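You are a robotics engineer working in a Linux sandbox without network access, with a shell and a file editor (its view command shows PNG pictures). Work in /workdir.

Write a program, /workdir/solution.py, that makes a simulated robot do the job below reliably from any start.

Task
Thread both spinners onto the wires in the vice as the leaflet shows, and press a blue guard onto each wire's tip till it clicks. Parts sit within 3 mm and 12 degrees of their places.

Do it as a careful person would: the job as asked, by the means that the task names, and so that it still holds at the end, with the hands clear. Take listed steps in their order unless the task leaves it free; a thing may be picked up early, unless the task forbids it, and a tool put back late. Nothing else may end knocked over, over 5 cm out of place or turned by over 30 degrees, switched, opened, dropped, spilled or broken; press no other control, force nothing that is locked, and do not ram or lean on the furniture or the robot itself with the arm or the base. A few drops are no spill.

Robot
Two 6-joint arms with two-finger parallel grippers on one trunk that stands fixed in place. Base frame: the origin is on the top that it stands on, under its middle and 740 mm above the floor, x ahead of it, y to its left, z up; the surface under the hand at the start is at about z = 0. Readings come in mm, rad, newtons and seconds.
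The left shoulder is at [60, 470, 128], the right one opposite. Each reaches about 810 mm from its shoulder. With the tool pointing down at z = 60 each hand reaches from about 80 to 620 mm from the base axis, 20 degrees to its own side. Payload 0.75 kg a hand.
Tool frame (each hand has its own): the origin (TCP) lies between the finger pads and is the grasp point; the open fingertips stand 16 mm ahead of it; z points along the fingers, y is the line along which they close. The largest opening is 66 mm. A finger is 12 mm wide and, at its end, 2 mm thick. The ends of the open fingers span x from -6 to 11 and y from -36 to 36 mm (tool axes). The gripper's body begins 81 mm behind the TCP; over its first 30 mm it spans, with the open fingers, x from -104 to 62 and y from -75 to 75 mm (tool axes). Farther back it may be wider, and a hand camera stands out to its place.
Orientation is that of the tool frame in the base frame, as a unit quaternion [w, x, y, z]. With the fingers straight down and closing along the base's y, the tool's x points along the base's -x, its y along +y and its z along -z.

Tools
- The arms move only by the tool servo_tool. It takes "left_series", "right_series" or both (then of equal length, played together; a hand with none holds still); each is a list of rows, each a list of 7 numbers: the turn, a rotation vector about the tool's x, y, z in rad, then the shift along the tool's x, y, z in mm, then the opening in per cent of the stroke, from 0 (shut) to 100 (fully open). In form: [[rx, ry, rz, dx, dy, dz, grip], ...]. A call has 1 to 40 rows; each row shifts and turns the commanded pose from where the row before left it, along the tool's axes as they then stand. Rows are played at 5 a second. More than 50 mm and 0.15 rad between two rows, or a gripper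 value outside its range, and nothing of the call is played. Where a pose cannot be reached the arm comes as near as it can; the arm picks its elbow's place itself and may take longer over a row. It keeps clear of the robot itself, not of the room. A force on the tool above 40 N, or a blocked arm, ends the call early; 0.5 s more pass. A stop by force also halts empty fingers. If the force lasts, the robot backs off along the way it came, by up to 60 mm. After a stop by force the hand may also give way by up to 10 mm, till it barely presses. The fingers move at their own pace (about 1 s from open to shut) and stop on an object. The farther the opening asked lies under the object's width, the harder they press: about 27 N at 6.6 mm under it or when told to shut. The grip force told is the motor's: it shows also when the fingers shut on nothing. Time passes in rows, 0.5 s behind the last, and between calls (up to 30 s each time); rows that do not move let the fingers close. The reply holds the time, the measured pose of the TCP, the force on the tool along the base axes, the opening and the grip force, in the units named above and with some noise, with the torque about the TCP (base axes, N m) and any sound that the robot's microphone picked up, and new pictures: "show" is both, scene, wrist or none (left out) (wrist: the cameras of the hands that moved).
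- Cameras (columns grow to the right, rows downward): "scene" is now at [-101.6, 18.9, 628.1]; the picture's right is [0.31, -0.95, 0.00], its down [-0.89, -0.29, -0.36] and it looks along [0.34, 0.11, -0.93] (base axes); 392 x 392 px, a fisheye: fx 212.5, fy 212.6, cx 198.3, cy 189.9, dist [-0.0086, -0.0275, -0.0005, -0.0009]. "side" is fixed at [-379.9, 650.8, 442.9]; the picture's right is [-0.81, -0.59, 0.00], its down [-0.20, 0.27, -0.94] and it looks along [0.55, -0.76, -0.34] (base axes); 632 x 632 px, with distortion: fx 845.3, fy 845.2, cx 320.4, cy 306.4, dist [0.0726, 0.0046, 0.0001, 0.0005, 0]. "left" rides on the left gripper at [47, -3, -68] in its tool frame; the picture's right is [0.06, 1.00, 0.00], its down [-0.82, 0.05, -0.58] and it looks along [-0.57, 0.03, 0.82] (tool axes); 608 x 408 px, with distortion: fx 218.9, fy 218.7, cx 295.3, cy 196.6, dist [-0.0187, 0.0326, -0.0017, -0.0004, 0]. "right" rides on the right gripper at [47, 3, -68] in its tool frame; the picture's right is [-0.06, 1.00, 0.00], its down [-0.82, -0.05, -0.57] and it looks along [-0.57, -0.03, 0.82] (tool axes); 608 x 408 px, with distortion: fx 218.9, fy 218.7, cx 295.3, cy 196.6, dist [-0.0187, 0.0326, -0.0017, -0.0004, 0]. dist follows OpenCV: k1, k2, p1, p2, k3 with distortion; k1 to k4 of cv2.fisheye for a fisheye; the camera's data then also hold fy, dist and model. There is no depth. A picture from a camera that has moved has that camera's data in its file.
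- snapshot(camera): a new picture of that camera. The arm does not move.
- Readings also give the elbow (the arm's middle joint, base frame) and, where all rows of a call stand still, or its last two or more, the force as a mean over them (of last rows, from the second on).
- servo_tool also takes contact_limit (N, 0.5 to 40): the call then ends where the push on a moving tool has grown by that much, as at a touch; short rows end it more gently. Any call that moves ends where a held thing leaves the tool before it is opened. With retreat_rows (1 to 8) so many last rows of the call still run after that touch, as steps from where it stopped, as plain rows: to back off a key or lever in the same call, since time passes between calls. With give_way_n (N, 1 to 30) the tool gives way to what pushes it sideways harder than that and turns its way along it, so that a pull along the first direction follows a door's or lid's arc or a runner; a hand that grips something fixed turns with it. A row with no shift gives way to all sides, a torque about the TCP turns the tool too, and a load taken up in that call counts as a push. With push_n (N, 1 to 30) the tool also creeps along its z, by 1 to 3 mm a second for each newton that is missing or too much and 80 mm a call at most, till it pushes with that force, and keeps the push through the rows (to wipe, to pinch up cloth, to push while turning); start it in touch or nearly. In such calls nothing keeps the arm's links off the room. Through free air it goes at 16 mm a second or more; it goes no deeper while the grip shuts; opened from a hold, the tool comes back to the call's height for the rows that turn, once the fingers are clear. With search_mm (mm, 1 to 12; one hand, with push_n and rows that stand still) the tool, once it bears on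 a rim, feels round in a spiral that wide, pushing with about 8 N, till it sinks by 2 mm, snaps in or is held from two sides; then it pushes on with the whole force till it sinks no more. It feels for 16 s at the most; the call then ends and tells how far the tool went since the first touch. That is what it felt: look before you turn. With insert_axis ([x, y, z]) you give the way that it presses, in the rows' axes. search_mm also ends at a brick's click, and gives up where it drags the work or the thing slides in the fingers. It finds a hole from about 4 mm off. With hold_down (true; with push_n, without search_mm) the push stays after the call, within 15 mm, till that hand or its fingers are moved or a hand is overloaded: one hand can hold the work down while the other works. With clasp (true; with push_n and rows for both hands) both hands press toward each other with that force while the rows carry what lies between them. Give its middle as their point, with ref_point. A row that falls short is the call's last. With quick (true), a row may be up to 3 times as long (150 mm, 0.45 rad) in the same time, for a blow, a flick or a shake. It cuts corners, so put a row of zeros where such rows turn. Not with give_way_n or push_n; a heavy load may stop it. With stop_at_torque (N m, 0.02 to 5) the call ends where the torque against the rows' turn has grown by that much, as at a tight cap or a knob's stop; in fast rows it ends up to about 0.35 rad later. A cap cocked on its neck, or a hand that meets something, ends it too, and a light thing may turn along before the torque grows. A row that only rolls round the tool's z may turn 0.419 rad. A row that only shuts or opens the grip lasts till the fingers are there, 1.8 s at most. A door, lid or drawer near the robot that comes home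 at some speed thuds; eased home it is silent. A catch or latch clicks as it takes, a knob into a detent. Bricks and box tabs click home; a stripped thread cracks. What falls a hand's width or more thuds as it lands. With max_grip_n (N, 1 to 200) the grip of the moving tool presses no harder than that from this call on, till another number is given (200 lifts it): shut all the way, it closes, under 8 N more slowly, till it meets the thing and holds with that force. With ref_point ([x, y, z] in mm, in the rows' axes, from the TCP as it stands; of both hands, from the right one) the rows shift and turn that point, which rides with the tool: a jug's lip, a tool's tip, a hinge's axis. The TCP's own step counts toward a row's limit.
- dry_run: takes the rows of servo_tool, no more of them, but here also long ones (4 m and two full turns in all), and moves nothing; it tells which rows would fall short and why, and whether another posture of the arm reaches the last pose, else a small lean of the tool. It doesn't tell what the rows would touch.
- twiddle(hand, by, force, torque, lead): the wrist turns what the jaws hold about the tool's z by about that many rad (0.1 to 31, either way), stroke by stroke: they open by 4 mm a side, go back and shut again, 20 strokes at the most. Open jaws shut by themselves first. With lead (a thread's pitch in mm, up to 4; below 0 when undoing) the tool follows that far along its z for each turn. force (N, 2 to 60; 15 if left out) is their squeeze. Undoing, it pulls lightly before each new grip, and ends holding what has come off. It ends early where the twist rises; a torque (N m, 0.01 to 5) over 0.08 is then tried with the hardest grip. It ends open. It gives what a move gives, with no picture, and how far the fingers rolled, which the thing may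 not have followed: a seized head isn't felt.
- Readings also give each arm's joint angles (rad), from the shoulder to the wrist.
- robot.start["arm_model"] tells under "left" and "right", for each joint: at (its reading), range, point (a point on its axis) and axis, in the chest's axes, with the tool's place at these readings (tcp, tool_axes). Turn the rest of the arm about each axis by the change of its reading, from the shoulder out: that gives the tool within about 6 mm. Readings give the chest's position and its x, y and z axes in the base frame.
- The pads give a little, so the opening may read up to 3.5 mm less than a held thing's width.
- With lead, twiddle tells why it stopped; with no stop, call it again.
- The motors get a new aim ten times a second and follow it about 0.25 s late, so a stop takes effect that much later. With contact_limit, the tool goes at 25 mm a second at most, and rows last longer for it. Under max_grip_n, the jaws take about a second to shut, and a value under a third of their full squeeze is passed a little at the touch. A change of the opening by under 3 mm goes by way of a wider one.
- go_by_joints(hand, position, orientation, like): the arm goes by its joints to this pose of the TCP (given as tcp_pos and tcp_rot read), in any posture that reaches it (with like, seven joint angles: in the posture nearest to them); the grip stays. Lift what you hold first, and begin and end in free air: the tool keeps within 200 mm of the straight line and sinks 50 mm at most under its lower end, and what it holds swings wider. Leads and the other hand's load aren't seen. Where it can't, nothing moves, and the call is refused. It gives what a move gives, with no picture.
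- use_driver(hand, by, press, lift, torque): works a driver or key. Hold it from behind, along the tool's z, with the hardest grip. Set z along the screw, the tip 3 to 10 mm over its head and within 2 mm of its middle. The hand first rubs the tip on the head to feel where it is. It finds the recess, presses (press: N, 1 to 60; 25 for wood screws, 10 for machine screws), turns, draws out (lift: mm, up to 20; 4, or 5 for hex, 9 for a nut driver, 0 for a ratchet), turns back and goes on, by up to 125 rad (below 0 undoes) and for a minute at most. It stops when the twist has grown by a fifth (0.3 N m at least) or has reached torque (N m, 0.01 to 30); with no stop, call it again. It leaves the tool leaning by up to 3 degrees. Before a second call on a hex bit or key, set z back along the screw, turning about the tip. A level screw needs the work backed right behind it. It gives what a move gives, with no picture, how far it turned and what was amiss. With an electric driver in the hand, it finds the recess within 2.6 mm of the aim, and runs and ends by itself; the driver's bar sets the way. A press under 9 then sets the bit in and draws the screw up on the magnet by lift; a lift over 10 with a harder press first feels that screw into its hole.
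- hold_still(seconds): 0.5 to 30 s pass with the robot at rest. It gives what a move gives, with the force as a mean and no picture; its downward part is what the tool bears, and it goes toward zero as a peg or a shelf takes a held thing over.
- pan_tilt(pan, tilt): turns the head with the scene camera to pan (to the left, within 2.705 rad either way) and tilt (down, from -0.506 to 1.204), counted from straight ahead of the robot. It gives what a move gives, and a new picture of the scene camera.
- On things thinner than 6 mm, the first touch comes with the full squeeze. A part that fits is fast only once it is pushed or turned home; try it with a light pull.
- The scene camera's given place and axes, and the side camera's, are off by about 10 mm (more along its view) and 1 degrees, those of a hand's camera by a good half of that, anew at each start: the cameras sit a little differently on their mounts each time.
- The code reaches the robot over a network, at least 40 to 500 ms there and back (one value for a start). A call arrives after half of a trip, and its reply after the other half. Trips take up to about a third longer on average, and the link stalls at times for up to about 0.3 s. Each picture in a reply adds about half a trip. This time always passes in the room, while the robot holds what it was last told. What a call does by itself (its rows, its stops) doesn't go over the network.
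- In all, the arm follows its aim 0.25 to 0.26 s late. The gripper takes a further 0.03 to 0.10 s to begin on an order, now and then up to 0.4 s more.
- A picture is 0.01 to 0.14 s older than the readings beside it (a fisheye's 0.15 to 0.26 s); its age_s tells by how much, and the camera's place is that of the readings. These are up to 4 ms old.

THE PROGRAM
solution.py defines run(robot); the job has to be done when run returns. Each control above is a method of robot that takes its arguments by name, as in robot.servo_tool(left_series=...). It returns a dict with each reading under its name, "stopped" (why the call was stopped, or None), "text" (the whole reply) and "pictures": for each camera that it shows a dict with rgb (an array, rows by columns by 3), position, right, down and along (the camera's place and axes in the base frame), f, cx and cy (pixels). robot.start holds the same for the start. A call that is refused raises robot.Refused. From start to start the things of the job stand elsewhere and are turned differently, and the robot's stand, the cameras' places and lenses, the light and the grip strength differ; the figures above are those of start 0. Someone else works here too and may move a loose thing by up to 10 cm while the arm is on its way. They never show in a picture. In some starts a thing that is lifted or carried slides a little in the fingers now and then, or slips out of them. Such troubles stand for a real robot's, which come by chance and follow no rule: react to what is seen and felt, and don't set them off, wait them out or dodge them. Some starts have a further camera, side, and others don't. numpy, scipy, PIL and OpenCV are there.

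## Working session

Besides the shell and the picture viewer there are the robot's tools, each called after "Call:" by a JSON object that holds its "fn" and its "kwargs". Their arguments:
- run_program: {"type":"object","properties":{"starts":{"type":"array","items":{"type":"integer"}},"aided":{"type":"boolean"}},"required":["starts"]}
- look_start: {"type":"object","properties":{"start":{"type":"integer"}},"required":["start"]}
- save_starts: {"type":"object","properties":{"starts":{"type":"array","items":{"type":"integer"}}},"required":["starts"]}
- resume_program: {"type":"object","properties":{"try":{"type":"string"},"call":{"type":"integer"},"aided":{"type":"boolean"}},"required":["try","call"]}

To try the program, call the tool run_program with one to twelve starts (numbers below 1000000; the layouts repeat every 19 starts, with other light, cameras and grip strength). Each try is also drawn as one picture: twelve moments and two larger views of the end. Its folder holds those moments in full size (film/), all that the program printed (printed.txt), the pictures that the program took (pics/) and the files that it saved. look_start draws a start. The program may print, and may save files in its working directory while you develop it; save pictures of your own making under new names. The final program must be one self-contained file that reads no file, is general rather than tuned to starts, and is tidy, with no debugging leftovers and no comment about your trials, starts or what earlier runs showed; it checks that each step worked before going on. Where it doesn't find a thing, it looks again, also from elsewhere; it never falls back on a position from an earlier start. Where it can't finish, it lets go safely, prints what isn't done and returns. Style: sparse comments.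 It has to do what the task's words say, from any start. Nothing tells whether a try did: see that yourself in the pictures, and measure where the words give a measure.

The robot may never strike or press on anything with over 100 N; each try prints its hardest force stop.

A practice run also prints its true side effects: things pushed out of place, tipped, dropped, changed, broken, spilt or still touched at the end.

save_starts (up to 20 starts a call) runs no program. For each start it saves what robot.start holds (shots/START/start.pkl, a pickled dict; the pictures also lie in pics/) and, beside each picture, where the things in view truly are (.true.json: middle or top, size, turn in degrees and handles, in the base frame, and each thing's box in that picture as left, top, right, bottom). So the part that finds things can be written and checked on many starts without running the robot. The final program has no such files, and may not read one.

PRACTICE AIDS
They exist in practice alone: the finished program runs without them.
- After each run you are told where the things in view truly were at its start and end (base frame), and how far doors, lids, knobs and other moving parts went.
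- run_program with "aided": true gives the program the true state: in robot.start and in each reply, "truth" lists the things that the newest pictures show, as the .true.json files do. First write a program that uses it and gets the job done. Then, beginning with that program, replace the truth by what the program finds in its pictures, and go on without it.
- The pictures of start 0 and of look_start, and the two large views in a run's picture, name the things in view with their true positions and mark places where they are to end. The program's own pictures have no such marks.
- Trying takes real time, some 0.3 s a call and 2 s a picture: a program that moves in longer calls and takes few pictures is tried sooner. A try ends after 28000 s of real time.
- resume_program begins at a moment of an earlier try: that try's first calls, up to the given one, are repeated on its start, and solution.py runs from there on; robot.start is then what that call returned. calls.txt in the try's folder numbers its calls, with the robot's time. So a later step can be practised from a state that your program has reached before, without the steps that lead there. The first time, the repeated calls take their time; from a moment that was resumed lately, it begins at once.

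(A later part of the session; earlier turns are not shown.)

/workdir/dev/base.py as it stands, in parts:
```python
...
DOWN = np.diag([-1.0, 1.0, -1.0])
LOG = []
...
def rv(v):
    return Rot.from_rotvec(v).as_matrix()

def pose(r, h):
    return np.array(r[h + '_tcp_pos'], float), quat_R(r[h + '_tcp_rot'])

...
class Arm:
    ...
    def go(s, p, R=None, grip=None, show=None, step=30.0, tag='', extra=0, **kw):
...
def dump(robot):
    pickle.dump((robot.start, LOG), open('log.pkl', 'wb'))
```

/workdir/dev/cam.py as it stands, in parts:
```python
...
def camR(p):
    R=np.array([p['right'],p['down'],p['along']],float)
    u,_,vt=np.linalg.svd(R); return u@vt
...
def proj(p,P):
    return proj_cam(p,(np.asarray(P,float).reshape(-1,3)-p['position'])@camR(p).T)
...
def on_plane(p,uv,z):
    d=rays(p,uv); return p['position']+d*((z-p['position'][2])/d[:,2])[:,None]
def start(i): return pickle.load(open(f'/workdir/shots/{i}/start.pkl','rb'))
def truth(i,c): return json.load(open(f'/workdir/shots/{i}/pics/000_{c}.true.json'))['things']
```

View /workdir/v/a.png

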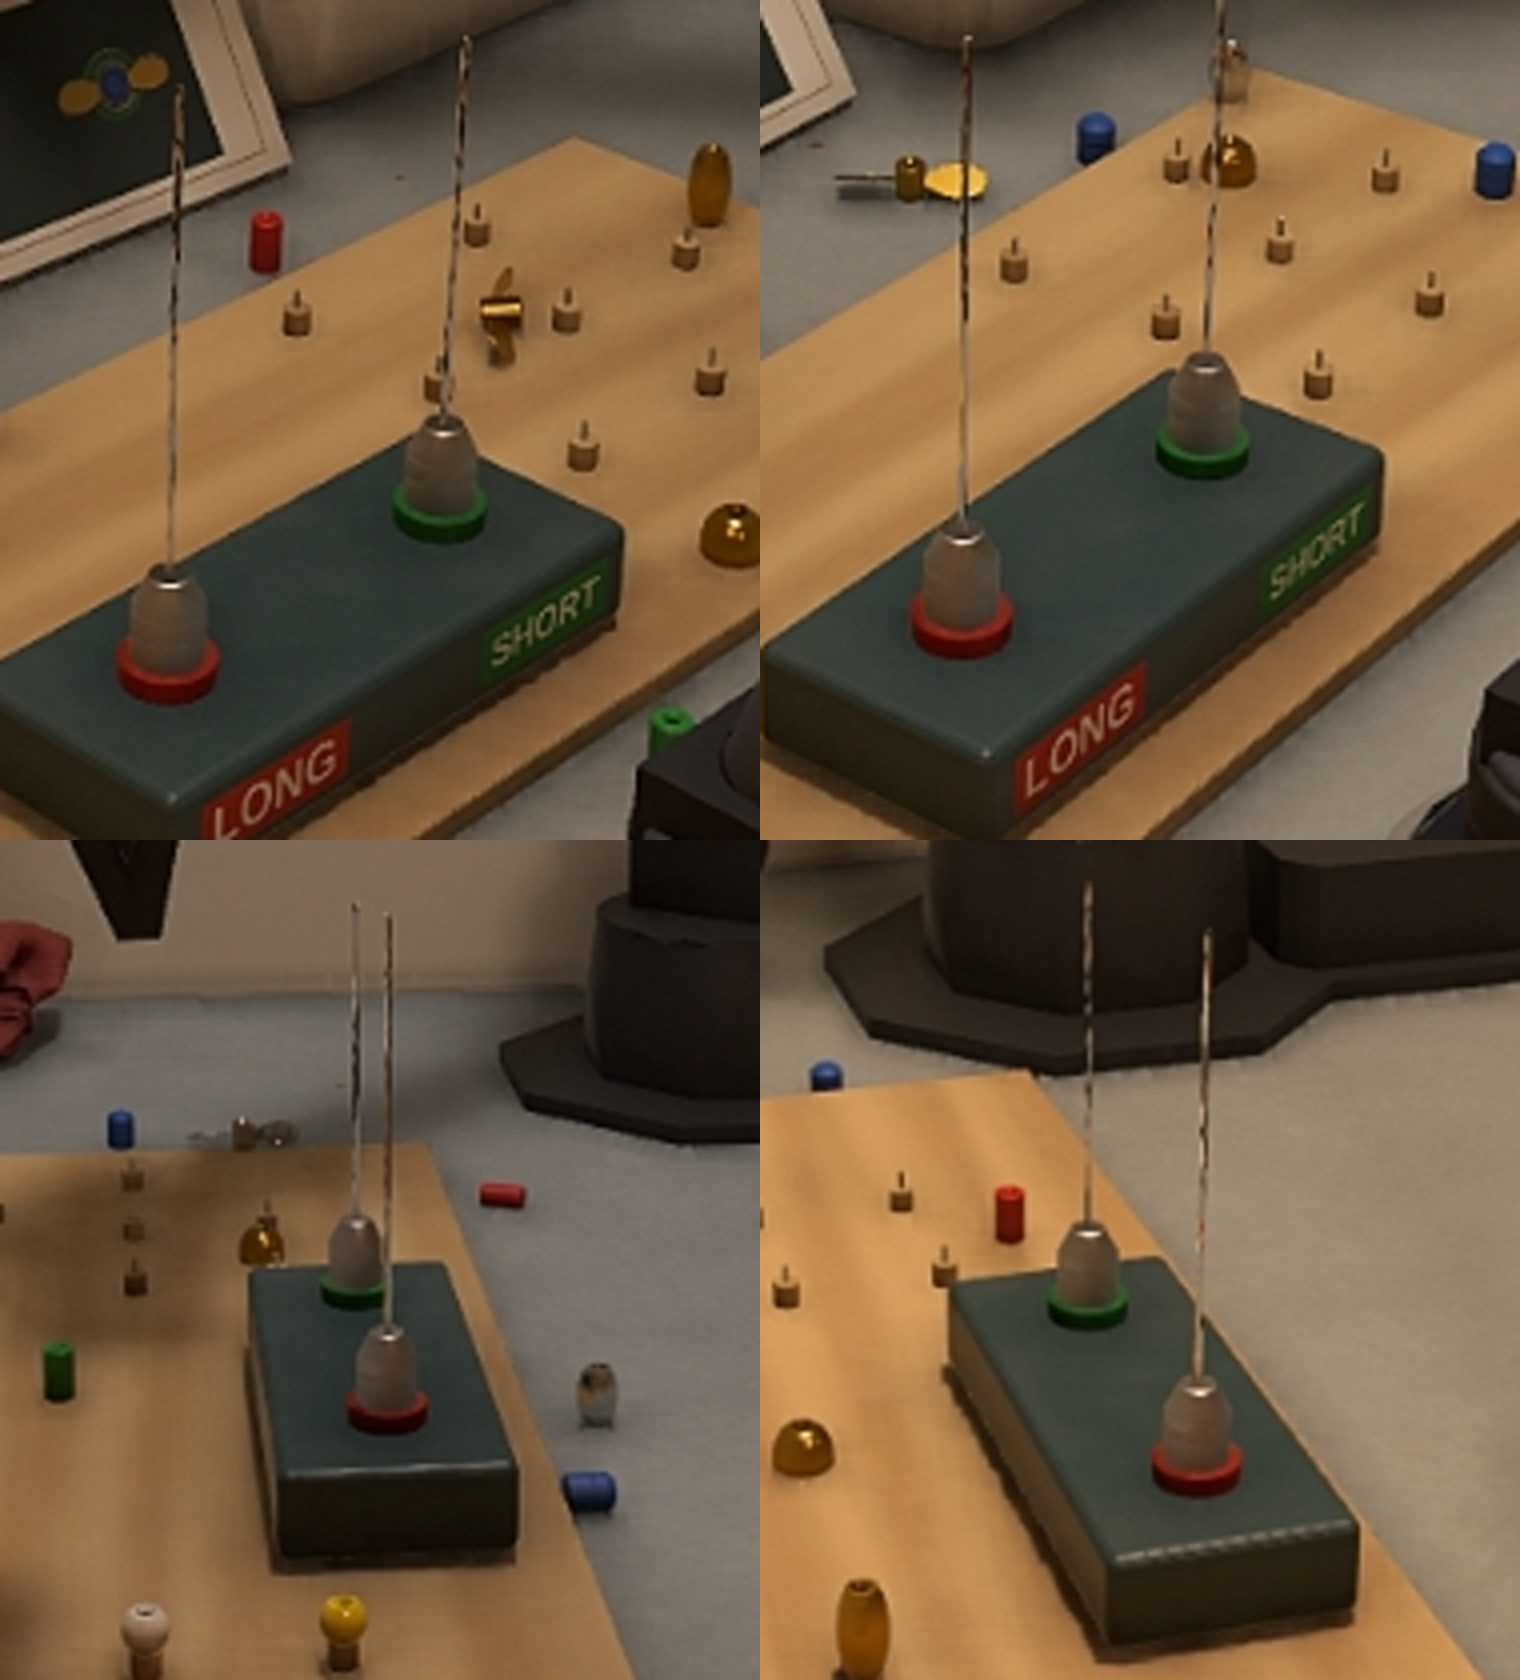

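```bash
cd /workdir; cat > /tmp/t.py <<'EOF'
import sys; sys.path.insert(0,'dev')
from cam import *
from scipy.optimize import least_squares
from scipy.spatial.transform import Rotation as Rot
def calib(i):
    p=dict(start(i)['pictures']['side'])
    T=[t for t in truth(i,'side') if 'box' in t and 'blade' not in t['name']]
    P=np.array([t['centre'] for t in T]); uv=np.array([[(t['box'][0]+t['box'][2])/2,(t['box'][1]+t['box'][3])/2] for t in T])
    R0=camR(p); c0=p['position'].copy()
    def mk(x):
        q=dict(p); R=R0@Rot.from_rotvec(x[:3]).as_matrix(); q['right'],q['down'],q['along']=R; q['position']=c0+x[3:6]; q['f']=p['f']*(1+x[6]); q['fy']=p['fy']*(1+x[6]); return q
    s=least_squares(lambda x:np.r_[(proj(mk(x),P)-uv).ravel(),x[3:6]/15,x[6]/0.02],np.zeros(7),loss='soft_l1')
    return mk(s.x),s
pts={4:((300,300),[(168,676),(440,515),(168,572),(441,425),(180,88),(467,38)]),
 11:((290-190,290),[(962,628),(1203,452),(963,530),(1205,362),(968,38),None]),
 9:((230,250-210),[(387,1412),(358,1290),(387,1328),(356,1216),(390,915),(355,904)]),
 10:((230-190,210-210),[(1197,1470),(1087,1308),(1198,1383),(1088,1227),(1208,932),(1089,882)])}
for i,(o,l) in pts.items():
    q,s=calib(i)
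    uv=[None if a is None else (np.array(a)+.5)/4-.5+o for a in l]
    for z in (36,38,40):
        A=on_plane(q,uv[:2],z); print(i,z,A.round(1).tolist(),np.linalg.norm(A[0]-A[1]).round(1))
    A=on_plane(q,uv[:2],38)
    for k in (2,3,4,5):
        if uv[k] is None: continue
        b=A[k%2]; r=least_squares(lambda z:(proj(q,[b[0],b[1],z[0]])[0]-uv[k]),[100.]); print('   ',k,r.x.round(1),r.fun.round(1))
    print(s.x.round(3),np.abs(s.fun).mean())
for i in range(19):
    q,s=calib(i); im=q['rgb'].astype(float)
    X0=[t['centre'][0] for t in truth(i,'side') if t['name']=='white bead'][0]
    gx,gy=np.meshgrid(np.arange(X0-90,X0-10,.5),np.arange(-120,50,.5))
    uv=proj(q,np.c_[gx.ravel(),gy.ravel(),np.full(gx.size,37)]).astype(np.float32).reshape(*gx.shape,2)
    o=cv2.remap(im,uv[...,0],uv[...,1],1)
    out=[]
    for m in ((o[...,0]>3*o[...,1])&(o[...,0]>50),(o[...,1]>1.5*o[...,0])&(o[...,1]>2*o[...,2])&(o[...,1]>25)):
        n,lab,st,ce=cv2.connectedComponentsWithStats(m.astype(np.uint8))
        if n<2: out.append(None); continue
        k=1+np.argmax(st[1:,4]); out.append((round(gx[lab==k].mean()-X0,1),round(gy[lab==k].mean(),1)))
    print(i,X0,[tuple(map(float,a)) if a else None for a in out],'f',s.x[6].round(3))
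EOF
python3 /tmp/t.py
```

```text
4 36 [[172.9, -4.0, 36.0], [174.2, -106.2, 36.0]] 102.3
4 38 [[170.9, -1.8, 38.0], [172.2, -103.7, 38.0]] 101.9
4 40 [[168.8, 0.4, 40.0], [170.1, -101.1, 40.0]] 101.4
    2 [66.6] [0.5 0. ]
    3 [64.3] [0.9 0.1]
    4 [190.6] [-0.3 -0. ]
    5 [171.3] [-0.3 -0. ]
[ 0.022  0.013 -0.005 -0.157 -4.983 -2.222 -0.   ] 0.38142457079712055
11 36 [[174.0, -6.2, 36.0], [174.6, -108.1, 36.0]] 101.9
11 38 [[172.2, -3.9, 38.0], [172.9, -105.4, 38.0]] 101.5
11 40 [[170.4, -1.6, 40.0], [171.1, -102.6, 40.0]] 101.1
    2 [65.2] [0. 0.]
    3 [64.6] [0.5 0. ]
    4 [191.3] [0.3 0. ]
[ 1.000e-03  0.000e+00  4.000e-03  2.439e+00 -9.634e+00  3.070e-01
  3.000e-03] 0.20105014832186868
9 36 [[269.0, -14.1, 36.0], [268.1, -117.0, 36.0]] 102.9
9 38 [[269.5, -9.5, 38.0], [268.6, -111.8, 38.0]] 102.3
9 40 [[270.0, -5.0, 40.0], [269.1, -106.6, 40.0]] 101.6
    2 [65.] [0.1 0. ]
    3 [64.4] [0.5 0. ]
    4 [190.6] [-0.2 -0. ]
    5 [171.3] [0.8 0. ]
[ 0.000e+00 -2.000e-03  2.000e-03 -6.700e-02  2.829e+00 -4.300e-02
 -5.000e-03] 0.18424188985473788
10 36 [[167.0, -9.7, 36.0], [167.7, -110.7, 36.0]] 101.0
10 38 [[168.2, -6.4, 38.0], [168.8, -106.9, 38.0]] 100.5
10 40 [[169.3, -3.1, 40.0], [170.0, -103.1, 40.0]] 100.0
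    2 [64.4] [0.2 0. ]
    3 [64.6] [-0.2 -0. ]
    4 [190.5] [0.4 0. ]
    5 [170.8] [0. 0.]
[ 6.0000e-03 -1.2000e-02 -5.0000e-03 -3.1380e+00  1.2774e+01 -9.0700e-01
  6.0000e-03] 0.3550630856518218
0 193.0 [(-71.0, -3.0), (-70.8, -103.3)] f -0.004
1 243.0 [(-75.1, 2.4), (-72.9, -98.9)] f -0.005
2 243.0 [(-81.6, -1.0), (-81.1, -99.7)] f -0.003
3 243.0 [(-72.5, -0.3), (-73.1, -102.5)] f -0.001
4 243.0 [(-72.4, -0.4), (-71.6, -101.5)] f -0.0
5 293.0 [(-68.2, -8.2), (-68.5, -109.0)] f 0.008
6 243.0 [(-70.9, -3.1), (-70.0, -104.8)] f 0.01
7 243.0 [(-71.7, -0.9), (-71.4, -102.0)] f -0.007
8 243.0 [(-71.4, -1.5), (-68.9, -104.2)] f 0.003
9 343.0 [(-75.7, -10.1), (-72.6, -111.1)] f -0.005
10 243.0 [(-75.4, -3.3), (-75.9, -104.5)] f 0.006
11 243.0 [(-72.0, -1.8), (-71.5, -103.4)] f 0.003
12 193.0 [(-69.1, -5.8), (-68.8, -108.3)] f -0.005
13 343.0 [(-76.1, -3.6), (-77.7, -102.8)] f 0.005
14 243.0 [(-69.9, -2.2), (-69.8, -103.0)] f 0.005
15 293.0 [(-75.8, -3.6), (-77.0, -104.2)] f -0.003
16 243.0 [(-72.9, 1.3), (-71.8, -101.2)] f 0.003
17 243.0 [(-71.4, -3.9), (-70.9, -106.2)] f 0.004
18 243.0 [(-73.3, 0.1), (-72.1, -101.5)] f 0.004
```

```bash
cd /workdir
cat >> dev/base.py <<'EOF'

def orient(psi, theta):
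    return rv([0, 0, np.radians(psi)]) @ rv([0, -np.radians(theta), 0]) @ np.diag([1.0, -1.0, -1.0])

def raw(a, rows, tag='', show=None, **kw):
    k = {a.h + '_series': [[0, 0, 0, *map(float, a.R.T @ np.array(d, float)), a.grip] for d in rows]}
    if show: k['show'] = show
    r = a.robot.servo_tool(**k, **kw)
    a.p = a.p + np.sum(rows, axis=0)
    pm, Rm = pose(r, a.h)
    LOG.append(dict(r, tag=tag, hand=a.h, cmd=(a.p, a.R)))
    print(tag, 't', r['t'], 'cmd', a.p.round(1), 'at', pm, 'err', (pm - a.p).round(1), 'rot', np.degrees(Rot.from_matrix(Rm @ a.R.T).as_rotvec()).round(2), 'F', r[a.h + '_wrist_force'], r['stopped'] or '')
    return r
EOF
cat > dev/e2.py <<'EOF'
def run(robot):
    L, A = Arm(robot, 'left'), Arm(robot, 'right')
    L.go([250, 300, 260], DOWN, tag='away')
    A.go([200, -150, 260], orient(120, 25), tag='over', show='wrist')
    A.go([170, -20, 225], orient(120, 25), tag='over', show='wrist')
    Z = [0, 0, 0]
    for i in range(4): raw(A, [Z], 'wait')
    raw(A, [Z] * 15, 'wait15', show='wrist')
    for ax in range(3):
        for s in (1, 1, 1, 1, -1, -1, -1, -1, -1, -1):
            d = np.zeros(3); d[ax] = s
            raw(A, [d, Z], f'ax{ax} {s}')
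        raw(A, [Z] * 10, 'wait10', show='wrist')
    for amp in (3, 6):
        rows = []
        prev = np.zeros(3)
        for k in range(12):
            a = amp * (1 - k / 11) * (-1) ** k * np.array([0.6, 0.6, 0.6])
            rows.append(a - prev); prev = a
        raw(A, [[2, 2, 2]] + rows + [Z], 'dither', show='wrist')
        raw(A, [[-2, -2, -2]] + rows + [Z], 'dither')
    for i in range(8): raw(A, [[0, 0, -2], Z], 'down')
    raw(A, [Z] * 5, 'wait', show='both')
    A.go([170, -105, 230], tag='over', show='wrist')
    A.go([153, -259, 120], tag='over', show='wrist')
    A.go([153, -259, 50], tag='over', show='wrist')
    A.go([153, -259, 120], tag='over')
    A.go([145, -207, 50], tag='over', show='wrist')
    A.go([145, -207, 120], tag='over')
    A.go([290, -158, 120], tag='over', show='wrist')
    A.go([290, -158, 45], tag='over', show='wrist')
    A.go([290, -158, 150], tag='over')
    dump(robot)
EOF
cat dev/base.py dev/e2.py > solution.py
```

```text
(no output)
```

Call:
{"fn": "run_program", "kwargs": {"starts": [1]}}

```text
start 1: the program ran to its end; ended at 91 s after 63 calls; force stops 0; side effects: none; picture: runs/004_start1/film.png
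truly, at the start (base frame, mm): red sleeve middle [362.0, -34.0, 9.0], turned 34.0 degrees; black bead middle [243.0, 149.0, 22.0], turned -90.0 degrees; brass spinner body middle [94.0, -185.0, 13.0], turned 148.0 degrees; yellow bead middle [295.0, 89.0, 22.0], turned -90.0 degrees; brass bell weight middle [345.0, -243.0, 7.0], turned 166.0 degrees; red bead middle [191.0, 149.0, 22.0], turned -90.0 degrees; silver twin blade middle [145.0, -207.0, 15.0], turned 34.0 degrees; red bead middle [295.0, 209.0, 22.0], turned -90.0 degrees; green sleeve middle [396.0, -130.0, 9.0], turned 96.0 degrees; white bead middle [243.0, 89.0, 22.0], turned -90.0 degrees; silver spinner body middle [153.0, -259.0, 19.0], turned 54.0 degrees; orange bead middle [295.0, 149.0, 22.0], turned -90.0 degrees; yellow bead middle [191.0, 89.0, 22.0], turned -90.0 degrees; brass twin blade middle [142.0, -325.0, 15.0], turned 152.0 degrees; black bead middle [243.0, 209.0, 22.0], turned -90.0 degrees; blue tip guard middle [290.0, -158.0, 17.0], turned 85.0 degrees
truly, at the end (base frame, mm): red sleeve middle [362.0, -34.0, 9.0], turned 34.0 degrees; black bead middle [243.0, 149.0, 22.0], turned -90.0 degrees; brass spinner body middle [94.0, -185.0, 13.0], turned 148.0 degrees; yellow bead middle [295.0, 89.0, 22.0], turned -90.0 degrees; brass bell weight middle [345.0, -243.0, 7.0], turned 166.0 degrees; red bead middle [191.0, 149.0, 22.0], turned -90.0 degrees; silver twin blade middle [145.0, -207.0, 15.0], turned 34.0 degrees; red bead middle [295.0, 209.0, 22.0], turned -90.0 degrees; green sleeve middle [396.0, -130.0, 9.0], turned 96.0 degrees; white bead middle [243.0, 89.0, 22.0], turned -90.0 degrees; silver spinner body middle [153.0, -259.0, 19.0], turned 54.0 degrees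; orange bead middle [295.0, 149.0, 22.0], turned -90.0 degrees; yellow bead middle [191.0, 89.0, 22.0], turned -90.0 degrees; brass twin blade middle [142.0, -325.0, 15.0], turned 152.0 degrees; black bead middle [243.0, 209.0, 22.0], turned -90.0 degrees; blue tip guard middle [290.0, -158.0, 17.0], turned 85.0 degrees
 [-1.3 -0.4 -2.3] rot [-0.63 -0.38  0.1 ] F [-0.6, -2.3, -1.9] 
dither t 60.1 cmd [168. -22. 223.] at [168.3 -21.8 217.8] err [ 0.3  0.2 -5.2] rot [-1.08 -0.38 -0.05] F [0.3, 0.7, -0.1] 
dither t 63.5 cmd [170. -20. 225.] at [169.1 -19.8 221.4] err [-0.9  0.2 -3.6] rot [-0.84 -0.29  0.2 ] F [0.1, 1.4, 0.3] 
dither t 67.0 cmd [168. -22. 223.] at [168.4 -22.4 215.5] err [ 0.4 -0.4 -7.5] rot [-1.37 -0.21  0.01] F [0.2, -0.6, -3.2] 
down t 68.1 cmd [168. -22. 221.] at [168.7 -21.1 215.8] err [ 0.7  0.9 -5.2] rot [-1.08 -0.38 -0.05] F [1.4, 2.8, 0.6] 
down t 69.1 cmd [168. -22. 219.] at [169.3 -20.5 216.1] err [ 1.3  1.5 -2.9] rot [-0.82 -0.38 -0.14] F [2.3, 5.1, 2.3] 
down t 70.2 cmd [168. -22. 217.] at [169.2 -20.8 214.3] err [ 1.2  1.2 -2.7] rot [-0.82 -0.38 -0.14] F [2.2, 5.8, 2.6] 
down t 71.2 cmd [168. -22. 215.] at [169.3 -20.4 213.9] err [ 1.3  1.6 -1.1] rot [-0.62 -0.49 -0.18] F [1.7, 3.8, 1.7] 
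down t 72.2 cmd [168. -22. 213.] at [169.5 -19.9 212.2] err [ 1.5  2.1 -0.8] rot [-0.52 -0.54 -0.2 ] F [1.6, 3.8, 2.0] 
down t 73.3 cmd [168. -22. 211.] at [169.3 -20.4 210. ] err [ 1.3  1.6 -1. ] rot [-0.62 -0.49 -0.18] F [1.1, 3.3, 2.1] 
down t 74.3 cmd [168. -22. 209.] at [169.1 -20.5 207.6] err [ 1.1  1.5 -1.4] rot [-0.62 -0.49 -0.18] F [1.3, 4.7, 1.6] 
down t 75.4 cmd [168. -22. 207.] at [169.2 -20.4 206.7] err [ 1.2  1.6 -0.3] rot [-0.52 -0.54 -0.2 ] F [1.4, 4.3, 2.5] 
wait t 77.0 cmd [168. -22. 207.] at [169.2 -20.5 206.4] err [ 1.2  1.5 -0.6] rot [-0.57 -0.39 -0.17] F [1.1, 3.1, 2.5] 
over right t 78.4 cmd [ 170. -105.  230.] err [-0.3  2.9 -2.5] rot [-0.56 -0.42 -0.02] F [2.1, 5.1, 1.3] None
over right t 80.5 cmd [ 153. -259.  120.] err [2.1 1.3 4.1] rot [-0.05 -0.59  0.2 ] F [2.3, 2.4, 1.0] None
over right t 81.9 cmd [ 153. -259.   50.] err [2.7 1.5 6.8] rot [ 0.41 -1.01  0.33] F [-0.7, 0.9, 2.4] None
over right t 83.2 cmd [ 153. -259.  120.] err [-1.8 -3.  -3.1] rot [-0.27 -0.07  0.32] F [-0.4, -1.1, -3.2] None
over right t 84.5 cmd [ 145. -207.   50.] err [4.3 1.4 5. ] rot [ 0.45 -0.97 -0.19] F [0.8, 1.2, 2.2] None
over right t 85.8 cmd [ 145. -207.  120.] err [ 0.4 -3.2 -5.1] rot [-0.6  -0.27  0.02] F [0.2, 0.1, -3.3] None
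over right t 87.6 cmd [ 290. -158.  120.] err [-4.7 -0.8  0. ] rot [-0.21 -0.05 -0.1 ] F [-3.7, -2.8, -0.5] None
over right t 89.0 cmd [ 290. -158.   45.] err [1.4 3.6 6.2] rot [ 0.34 -0.81  0.11] F [0.9, 1.6, 2.4] None
over right t 90.5 cmd [ 290. -158.  150.] err [-2.1  0.7 -7.3] rot [-0.76  0.47  0.38] F [0.4, 0.3, -2.9] None
```

```bash
cd /workdir; cut -c1-170 runs/004_start1/printed.txt | tr -s ' '; ls runs/004_start1/pics/*.png
```

```text
away left t 2.1 cmd [250. 300. 260.] err [ 0.5 -1.2 1.8] rot [-0.34 -0.23 0.11] F [2.1, -3.3, 2.3] None
over right t 4.7 cmd [ 200. -150. 260.] err [ 2.5 -0.3 -1.5] rot [-0.45 -0.39 0.34] F [3.7, 4.8, 2.8] None
over right t 6.5 cmd [170. -20. 225.] err [-0.6 -4.4 -4.8] rot [-0.82 -0.3 0.3 ] F [-1.8, -5.8, -2.5] None
wait t 7.4 cmd [170. -20. 225.] at [170.2 -23.7 220.2] err [ 0.2 -3.7 -4.8] rot [-0.87 -0.4 0.28] F [-2.4, -5.4, -2.5] 
wait t 8.2 cmd [170. -20. 225.] at [170.2 -23.5 220.3] err [ 0.2 -3.5 -4.7] rot [-0.87 -0.4 0.28] F [-2.2, -4.8, -1.2] 
wait t 9.1 cmd [170. -20. 225.] at [170.3 -23.4 220.4] err [ 0.3 -3.4 -4.6] rot [-0.62 -0.42 0.25] F [-1.8, -4.3, -2.0] 
wait t 9.9 cmd [170. -20. 225.] at [170.3 -23.3 220.5] err [ 0.3 -3.3 -4.5] rot [-0.62 -0.42 0.25] F [-1.1, -3.7, -2.0] 
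wait15 t 13.6 cmd [170. -20. 225.] at [170.2 -23. 220.8] err [ 0.2 -3. -4.2] rot [-0.62 -0.42 0.25] F [-0.3, -3.0, -2.0] 
ax0 1 t 14.7 cmd [171. -20. 225.] at [170.2 -22.9 220.9] err [-0.8 -2.9 -4.1] rot [-0.62 -0.42 0.25] F [-1.8, -4.8, -2.6] 
ax0 1 t 15.7 cmd [172. -20. 225.] at [170.1 -23. 221. ] err [-1.9 -3. -4. ] rot [-0.62 -0.42 0.25] F [-2.2, -4.4, -2.4] 
ax0 1 t 16.8 cmd [173. -20. 225.] at [170.2 -22.4 222. ] err [-2.8 -2.4 -3. ] rot [-0.62 -0.42 0.25] F [-2.8, -5.3, -2.5] 
ax0 1 t 17.8 cmd [174. -20. 225.] at [171.5 -21.6 221.6] err [-2.5 -1.6 -3.4] rot [-0.78 -0.46 0.26] F [-3.0, -4.4, -1.6] 
ax0 -1 t 18.8 cmd [173. -20. 225.] at [171.8 -21.5 221.7] err [-1.2 -1.5 -3.3] rot [-0.72 -0.36 0.27] F [-2.1, -3.1, -2.4] 
ax0 -1 t 19.9 cmd [172. -20. 225.] at [171.8 -21.5 221.8] err [-0.2 -1.5 -3.2] rot [-0.62 -0.42 0.25] F [-0.7, -0.5, 0.2] 
ax0 -1 t 20.9 cmd [171. -20. 225.] at [171.9 -21.3 221.8] err [ 0.9 -1.3 -3.2] rot [-0.62 -0.42 0.25] F [1.1, 1.4, 1.1] 
ax0 -1 t 22.0 cmd [170. -20. 225.] at [172. -21.2 221.8] err [ 2. -1.2 -3.2] rot [-0.62 -0.42 0.25] F [0.6, 0.8, 1.1] 
ax0 -1 t 23.0 cmd [169. -20. 225.] at [171.6 -21.1 221.9] err [ 2.6 -1.1 -3.1] rot [-0.53 -0.44 0.08] F [1.2, 1.6, 0.7] 
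ax0 -1 t 24.1 cmd [168. -20. 225.] at [170.6 -20.7 222. ] err [ 2.6 -0.7 -3. ] rot [-0.7 -0.5 0.14] F [2.6, 0.7, 1.5] 
wait10 t 26.7 cmd [168. -20. 225.] at [170.1 -20.6 221.9] err [ 2.1 -0.6 -3.1] rot [-0.7 -0.5 0.14] F [0.8, 1.5, 0.0] 
ax1 1 t 27.8 cmd [168. -19. 225.] at [169.6 -20.4 221.8] err [ 1.6 -1.4 -3.2] rot [-0.73 -0.33 0.12] F [-0.5, -1.9, -1.7] 
ax1 1 t 28.9 cmd [168. -18. 225.] at [169.2 -20.4 221.9] err [ 1.2 -2.4 -3.1] rot [-0.73 -0.33 0.12] F [-1.4, -4.9, -2.4] 
ax1 1 t 29.9 cmd [168. -17. 225.] at [169. -20.3 221.9] err [ 1. -3.3 -3.1] rot [-0.73 -0.33 0.12] F [-2.5, -5.7, -2.7] 
ax1 1 t 31.0 cmd [168. -16. 225.] at [169. -19.2 221.8] err [ 1. -3.2 -3.2] rot [-0.73 -0.33 0.12] F [-1.7, -6.4, -2.9] 
ax1 -1 t 32.0 cmd [168. -17. 225.] at [169. -19.1 221.9] err [ 1. -2.1 -3.1] rot [-0.73 -0.33 0.12] F [-2.7, -5.6, -2.6] 
ax1 -1 t 33.0 cmd [168. -18. 225.] at [169. -19. 222.] err [ 1. -1. -3.] rot [-0.69 -0.48 0.09] F [-1.1, -3.3, -1.3] 
ax1 -1 t 34.1 cmd [168. -19. 225.] at [169. -18.9 222.1] err [ 1. 0.1 -2.9] rot [-0.69 -0.48 0.09] F [-0.4, -0.7, -0.5] 
ax1 -1 t 35.1 cmd [168. -20. 225.] at [168.9 -19. 221.9] err [ 0.9 1. -3.1] rot [-0.73 -0.33 0.12] F [1.8, 5.4, 1.3] 
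ax1 -1 t 36.2 cmd [168. -21. 225.] at [168.8 -19.3 221.4] err [ 0.8 1.7 -3.6] rot [-0.73 -0.33 0.12] F [1.8, 5.4, 2.2] 
ax1 -1 t 37.2 cmd [168. -22. 225.] at [168.6 -20.2 220.3] err [ 0.6 1.8 -4.7] rot [-0.9 -0.35 0.03] F [2.8, 5.7, 1.7] 
wait10 t 39.9 cmd [168. -22. 225.] at [168.5 -20.5 220.2] err [ 0.5 1.5 -4.8] rot [-0.9 -0.35 0.03] F [1.5, 5.1, 1.5] 
ax2 1 t 41.0 cmd [168. -22. 226.] at [168.4 -20.8 220.1] err [ 0.4 1.2 -5.9] rot [-1. -0.3 0.06] F [0.7, 3.4, 0.9] 
ax2 1 t 42.0 cmd [168. -22. 227.] at [168.2 -21.2 220.1] err [ 0.2 0.8 -6.9] rot [-1.11 -0.26 0.13] F [1.6, 3.2, 0.3] 
ax2 1 t 43.1 cmd [168. -22. 228.] at [168. -21.7 220.1] err [ 0. 0.3 -7.9] rot [-1.28 -0.16 0.27] F [0.6, 0.6, -1.8] 
ax2 1 t 44.1 cmd [168. -22. 229.] at [168. -21.7 220.3] err [ 0. 0.3 -8.7] rot [-1.28 -0.16 0.27] F [0.3, 1.1, -1.0] 
ax2 -1 t 45.2 cmd [168. -22. 228.] at [168. -21.7 220.5] err [ 0. 0.3 -7.5] rot [-1.28 -0.16 0.27] F [1.6, 3.9, -0.3] 
ax2 -1 t 46.2 cmd [168. -22. 227.] at [168.2 -21.5 220.9] err [ 0.2 0.5 -6.1] rot [-1.11 -0.26 0.13] F [0.8, 3.0, 0.4] 
ax2 -1 t 47.2 cmd [168. -22. 226.] at [168.4 -20.8 221.1] err [ 0.4 1.2 -4.9] rot [-1. -0.3 0.06] F [1.7, 4.7, 2.2] 
ax2 -1 t 48.3 cmd [168. -22. 225.] at [168.3 -20.9 221. ] err [ 0.3 1.1 -4. ] rot [-1. -0.3 0.06] F [1.1, 4.0, 1.4] 
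ax2 -1 t 49.3 cmd [168. -22. 224.] at [168.5 -20.6 221.1] err [ 0.5 1.4 -2.9] rot [-0.81 -0.41 0.01] F [1.7, 4.7, 1.9] 
ax2 -1 t 50.4 cmd [168. -22. 223.] at [168.8 -20.6 219.6] err [ 0.8 1.4 -3.4] rot [-0.83 -0.4 -0.08] F [2.2, 5.4, 2.1] 
wait10 t 53.0 cmd [168. -22. 223.] at [168.7 -20.9 219.2] err [ 0.7 1.1 -3.8] rot [-0.83 -0.4 -0.08] F [2.0, 4.1, 1.9] 
dither t 56.5 cmd [170. -20. 225.] at [168.7 -20.4 222.7] err [-1.3 -0.4 -2.3] rot [-0.63 -0.38 0.1 ] F [-0.6, -2.3, -1.9] 
dither t 60.1 cmd [168. -22. 223.] at [168.3 -21.8 217.8] err [ 0.3 0.2 -5.2] rot [-1.08 -0.38 -0.05] F [0.3, 0.7, -0.1] 
dither t 63.5 cmd [170. -20. 225.] at [169.1 -19.8 221.4] err [-0.9 0.2 -3.6] rot [-0.84 -0.29 0.2 ] F [0.1, 1.4, 0.3] 
dither t 67.0 cmd [168. -22. 223.] at [168.4 -22.4 215.5] err [ 0.4 -0.4 -7.5] rot [-1.37 -0.21 0.01] F [0.2, -0.6, -3.2] 
down t 68.1 cmd [168. -22. 221.] at [168.7 -21.1 215.8] err [ 0.7 0.9 -5.2] rot [-1.08 -0.38 -0.05] F [1.4, 2.8, 0.6] 
down t 69.1 cmd [168. -22. 219.] at [169.3 -20.5 216.1] err [ 1.3 1.5 -2.9] rot [-0.82 -0.38 -0.14] F [2.3, 5.1, 2.3] 
down t 70.2 cmd [168. -22. 217.] at [169.2 -20.8 214.3] err [ 1.2 1.2 -2.7] rot [-0.82 -0.38 -0.14] F [2.2, 5.8, 2.6] 
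down t 71.2 cmd [168. -22. 215.] at [169.3 -20.4 213.9] err [ 1.3 1.6 -1.1] rot [-0.62 -0.49 -0.18] F [1.7, 3.8, 1.7] 
down t 72.2 cmd [168. -22. 213.] at [169.5 -19.9 212.2] err [ 1.5 2.1 -0.8] rot [-0.52 -0.54 -0.2 ] F [1.6, 3.8, 2.0] 
down t 73.3 cmd [168. -22. 211.] at [169.3 -20.4 210. ] err [ 1.3 1.6 -1. ] rot [-0.62 -0.49 -0.18] F [1.1, 3.3, 2.1] 
down t 74.3 cmd [168. -22. 209.] at [169.1 -20.5 207.6] err [ 1.1 1.5 -1.4] rot [-0.62 -0.49 -0.18] F [1.3, 4.7, 1.6] 
down t 75.4 cmd [168. -22. 207.] at [169.2 -20.4 206.7] err [ 1.2 1.6 -0.3] rot [-0.52 -0.54 -0.2 ] F [1.4, 4.3, 2.5] 
wait t 77.0 cmd [168. -22. 207.] at [169.2 -20.5 206.4] err [ 1.2 1.5 -0.6] rot [-0.57 -0.39 -0.17] F [1.1, 3.1, 2.5] 
over right t 78.4 cmd [ 170. -105. 230.] err [-0.3 2.9 -2.5] rot [-0.56 -0.42 -0.02] F [2.1, 5.1, 1.3] None
over right t 80.5 cmd [ 153. -259. 120.] err [2.1 1.3 4.1] rot [-0.05 -0.59 0.2 ] F [2.3, 2.4, 1.0] None
over right t 81.9 cmd [ 153. -259. 50.] err [2.7 1.5 6.8] rot [ 0.41 -1.01 0.33] F [-0.7, 0.9, 2.4] None
over right t 83.2 cmd [ 153. -259. 120.] err [-1.8 -3. -3.1] rot [-0.27 -0.07 0.32] F [-0.4, -1.1, -3.2] None
over right t 84.5 cmd [ 145. -207. 50.] err [4.3 1.4 5. ] rot [ 0.45 -0.97 -0.19] F [0.8, 1.2, 2.2] None
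over right t 85.8 cmd [ 145. -207. 120.] err [ 0.4 -3.2 -5.1] rot [-0.6 -0.27 0.02] F [0.2, 0.1, -3.3] None
over right t 87.6 cmd [ 290. -158. 120.] err [-4.7 -0.8 0. ] rot [-0.21 -0.05 -0.1 ] F [-3.7, -2.8, -0.5] None
over right t 89.0 cmd [ 290. -158. 45.] err [1.4 3.6 6.2] rot [ 0.34 -0.81 0.11] F [0.9, 1.6, 2.4] None
over right t 90.5 cmd [ 290. -158. 150.] err [-2.1 0.7 -7.3] rot [-0.76 0.47 0.38] F [0.4, 0.3, -2.9] None
runs/004_start1/pics/000_left.png
runs/004_start1/pics/000_right.png
runs/004_start1/pics/000_scene.png
runs/004_start1/pics/000_side.png
runs/004_start1/pics/002_right.png
runs/004_start1/pics/003_right.png
runs/004_start1/pics/009_right.png
runs/004_start1/pics/023_right.png
runs/004_start1/pics/036_right.png
runs/004_start1/pics/049_right.png
runs/004_start1/pics/051_right.png
runs/004_start1/pics/054_right.png
runs/004_start1/pics/066_right.png
runs/004_start1/pics/066_scene.png
runs/004_start1/pics/067_right.png
runs/004_start1/pics/068_right.png
runs/004_start1/pics/069_right.png
runs/004_start1/pics/072_right.png
runs/004_start1/pics/074_right.png
runs/004_start1/pics/075_right.png
```

```bash
cd /workdir; cat > dev/mont.py <<'EOF'
import sys,cv2,numpy as np
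# mont.py out dir cols scale crop(x0,y0,x1,y1|-) names...
out,d,cols,sc,crop=sys.argv[1:6]; cols=int(cols); sc=float(sc)
ims=[]
for n in sys.argv[6:]:
    im=cv2.imread(f'{d}/{n}.png')
    if crop!='-':
        x0,y0,x1,y1=map(int,crop.split(',')); im=im[y0:y1,x0:x1]
    im=cv2.resize(im,None,fx=sc,fy=sc,interpolation=cv2.INTER_CUBIC)
    cv2.putText(im,n,(3,14),0,.5,(255,255,255),1); ims.append(im)
H=max(i.shape[0] for i in ims); W=max(i.shape[1] for i in ims)
ims=[cv2.copyMakeBorder(i,0,H-i.shape[0],0,W-i.shape[1],0) for i in ims]
while len(ims)%cols: ims.append(ims[0]*0)
cv2.imwrite(out,np.vstack([np.hstack(ims[i:i+cols]) for i in range(0,len(ims),cols)]))
EOF
python3 dev/mont.py v/a.png runs/004_start1/pics 2 1.25 - 002_right 066_right 067_right 069_right 072_right 075_right
```

```text
(no output)
```

View /workdir/v/a.png

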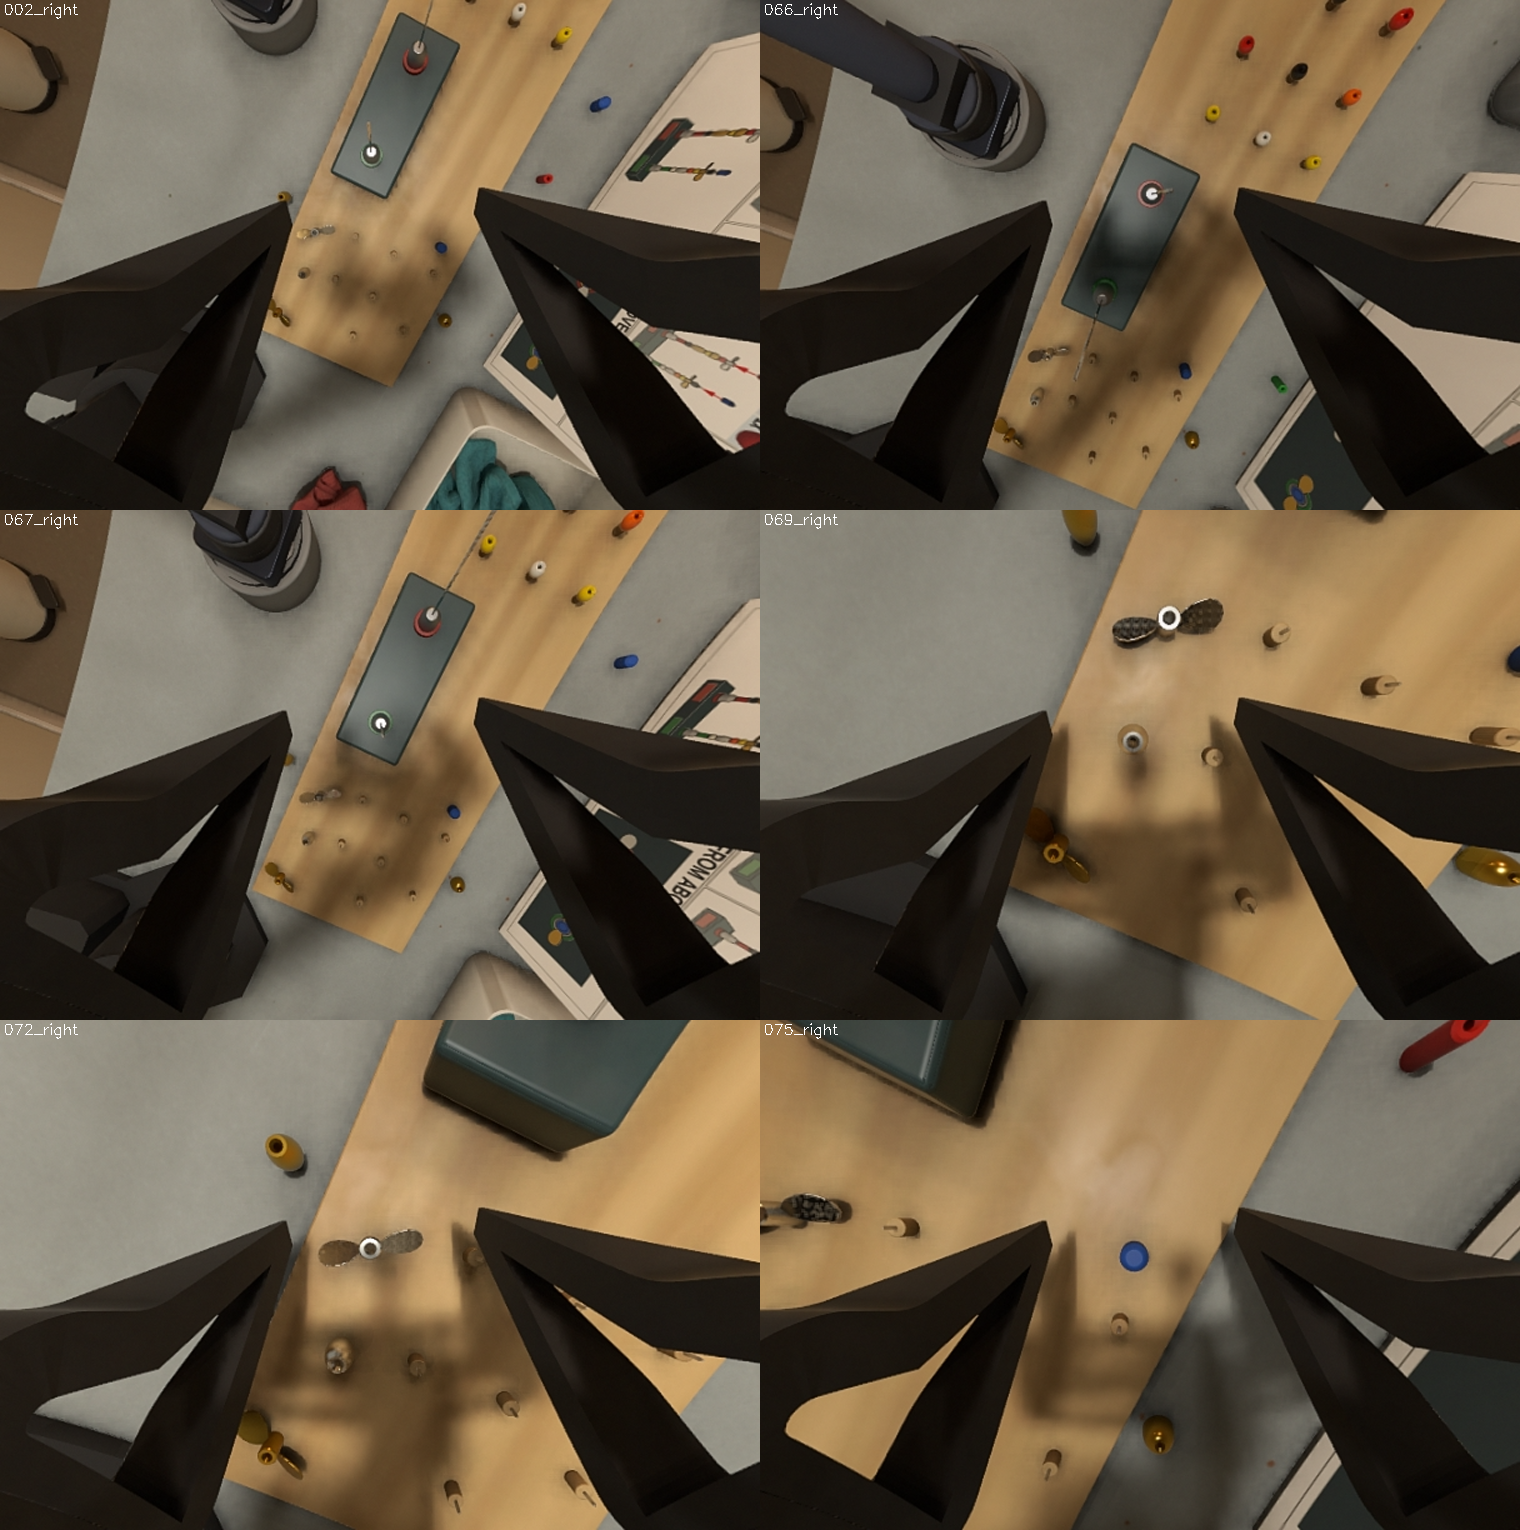

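```bash
cd /workdir
python3 -c "import torch" ; python3 -c "import sklearn"; python3 -c "import numba"; python3 -c "import matplotlib"; which gcc g++ cc; pip list 2>/dev/null | head -40
cat >> dev/cam.py <<'EOF'
from scipy.optimize import least_squares
from scipy.spatial.transform import Rotation as Rot
def calib_side(i):
    p=dict(start(i)['pictures']['side'])
    T=[t for t in truth(i,'side') if 'box' in t and 'blade' not in t['name']]
    P=np.array([t['centre'] for t in T]); uv=np.array([[(t['box'][0]+t['box'][2])/2,(t['box'][1]+t['box'][3])/2] for t in T])
    R0=camR(p); c0=p['position'].copy()
    def mk(x):
        q=dict(p); R=R0@Rot.from_rotvec(x[:3]).as_matrix(); q['right'],q['down'],q['along']=R; q['position']=c0+x[3:6]; return q
    s=least_squares(lambda x:np.r_[(proj(mk(x),P)-uv).ravel(),x[3:6]/15],np.zeros(6),loss='soft_l1')
    return mk(s.x)
def ortho(q,x0,x1,y0,y1,z,res):
    gy,gx=np.meshgrid(np.arange(y1,y0,-res),np.arange(x1,x0,-res))
    uv=proj(q,np.c_[gx.ravel(),gy.ravel(),np.full(gx.size,z)]).astype(np.float32).reshape(*gx.shape,2)
    return cv2.remap(q['rgb'][:,:,::-1].copy(),uv[...,0],uv[...,1],cv2.INTER_CUBIC)
EOF
python3 -c "
import sys; sys.path.insert(0,'dev')
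from cam import *
out=[]
for i in (2,16):
    q=calib_side(i)
    o=ortho(q,100,360,-380,300,9,0.4)
    for x in range(100,361,20):
        cv2.line(o,(0,int((360-x)/.4)),(12,int((360-x)/.4)),(255,255,255)); cv2.putText(o,str(x),(14,int((360-x)/.4)+4),0,.4,(255,255,255))
    for y in range(-380,301,20):
        cv2.line(o,(int((300-y)/.4),0),(int((300-y)/.4),12),(255,255,255)); cv2.putText(o,str(y),(int((300-y)/.4)-12,24),0,.35,(255,255,255))
    out.append(o)
cv2.imwrite('v/a.png',np.vstack(out))
"
```

```text
Traceback (most recent call last):
  File "<string>", line 1, in <module>
    import torch
ModuleNotFoundError: No module named 'torch'
Traceback (most recent call last):
  File "<string>", line 1, in <module>
    import sklearn
ModuleNotFoundError: No module named 'sklearn'
Traceback (most recent call last):
  File "<string>", line 1, in <module>
    import numba
ModuleNotFoundError: No module named 'numba'
Traceback (most recent call last):
  File "<string>", line 1, in <module>
    import matplotlib
ModuleNotFoundError: No module named 'matplotlib'
which: no gcc in (/usr/local/sbin:/usr/local/bin:/usr/sbin:/usr/bin:/sbin:/bin)
which: no g++ in (/usr/local/sbin:/usr/local/bin:/usr/sbin:/usr/bin:/sbin:/bin)
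which: no cc in (/usr/local/sbin:/usr/local/bin:/usr/sbin:/usr/bin:/sbin:/bin)
```

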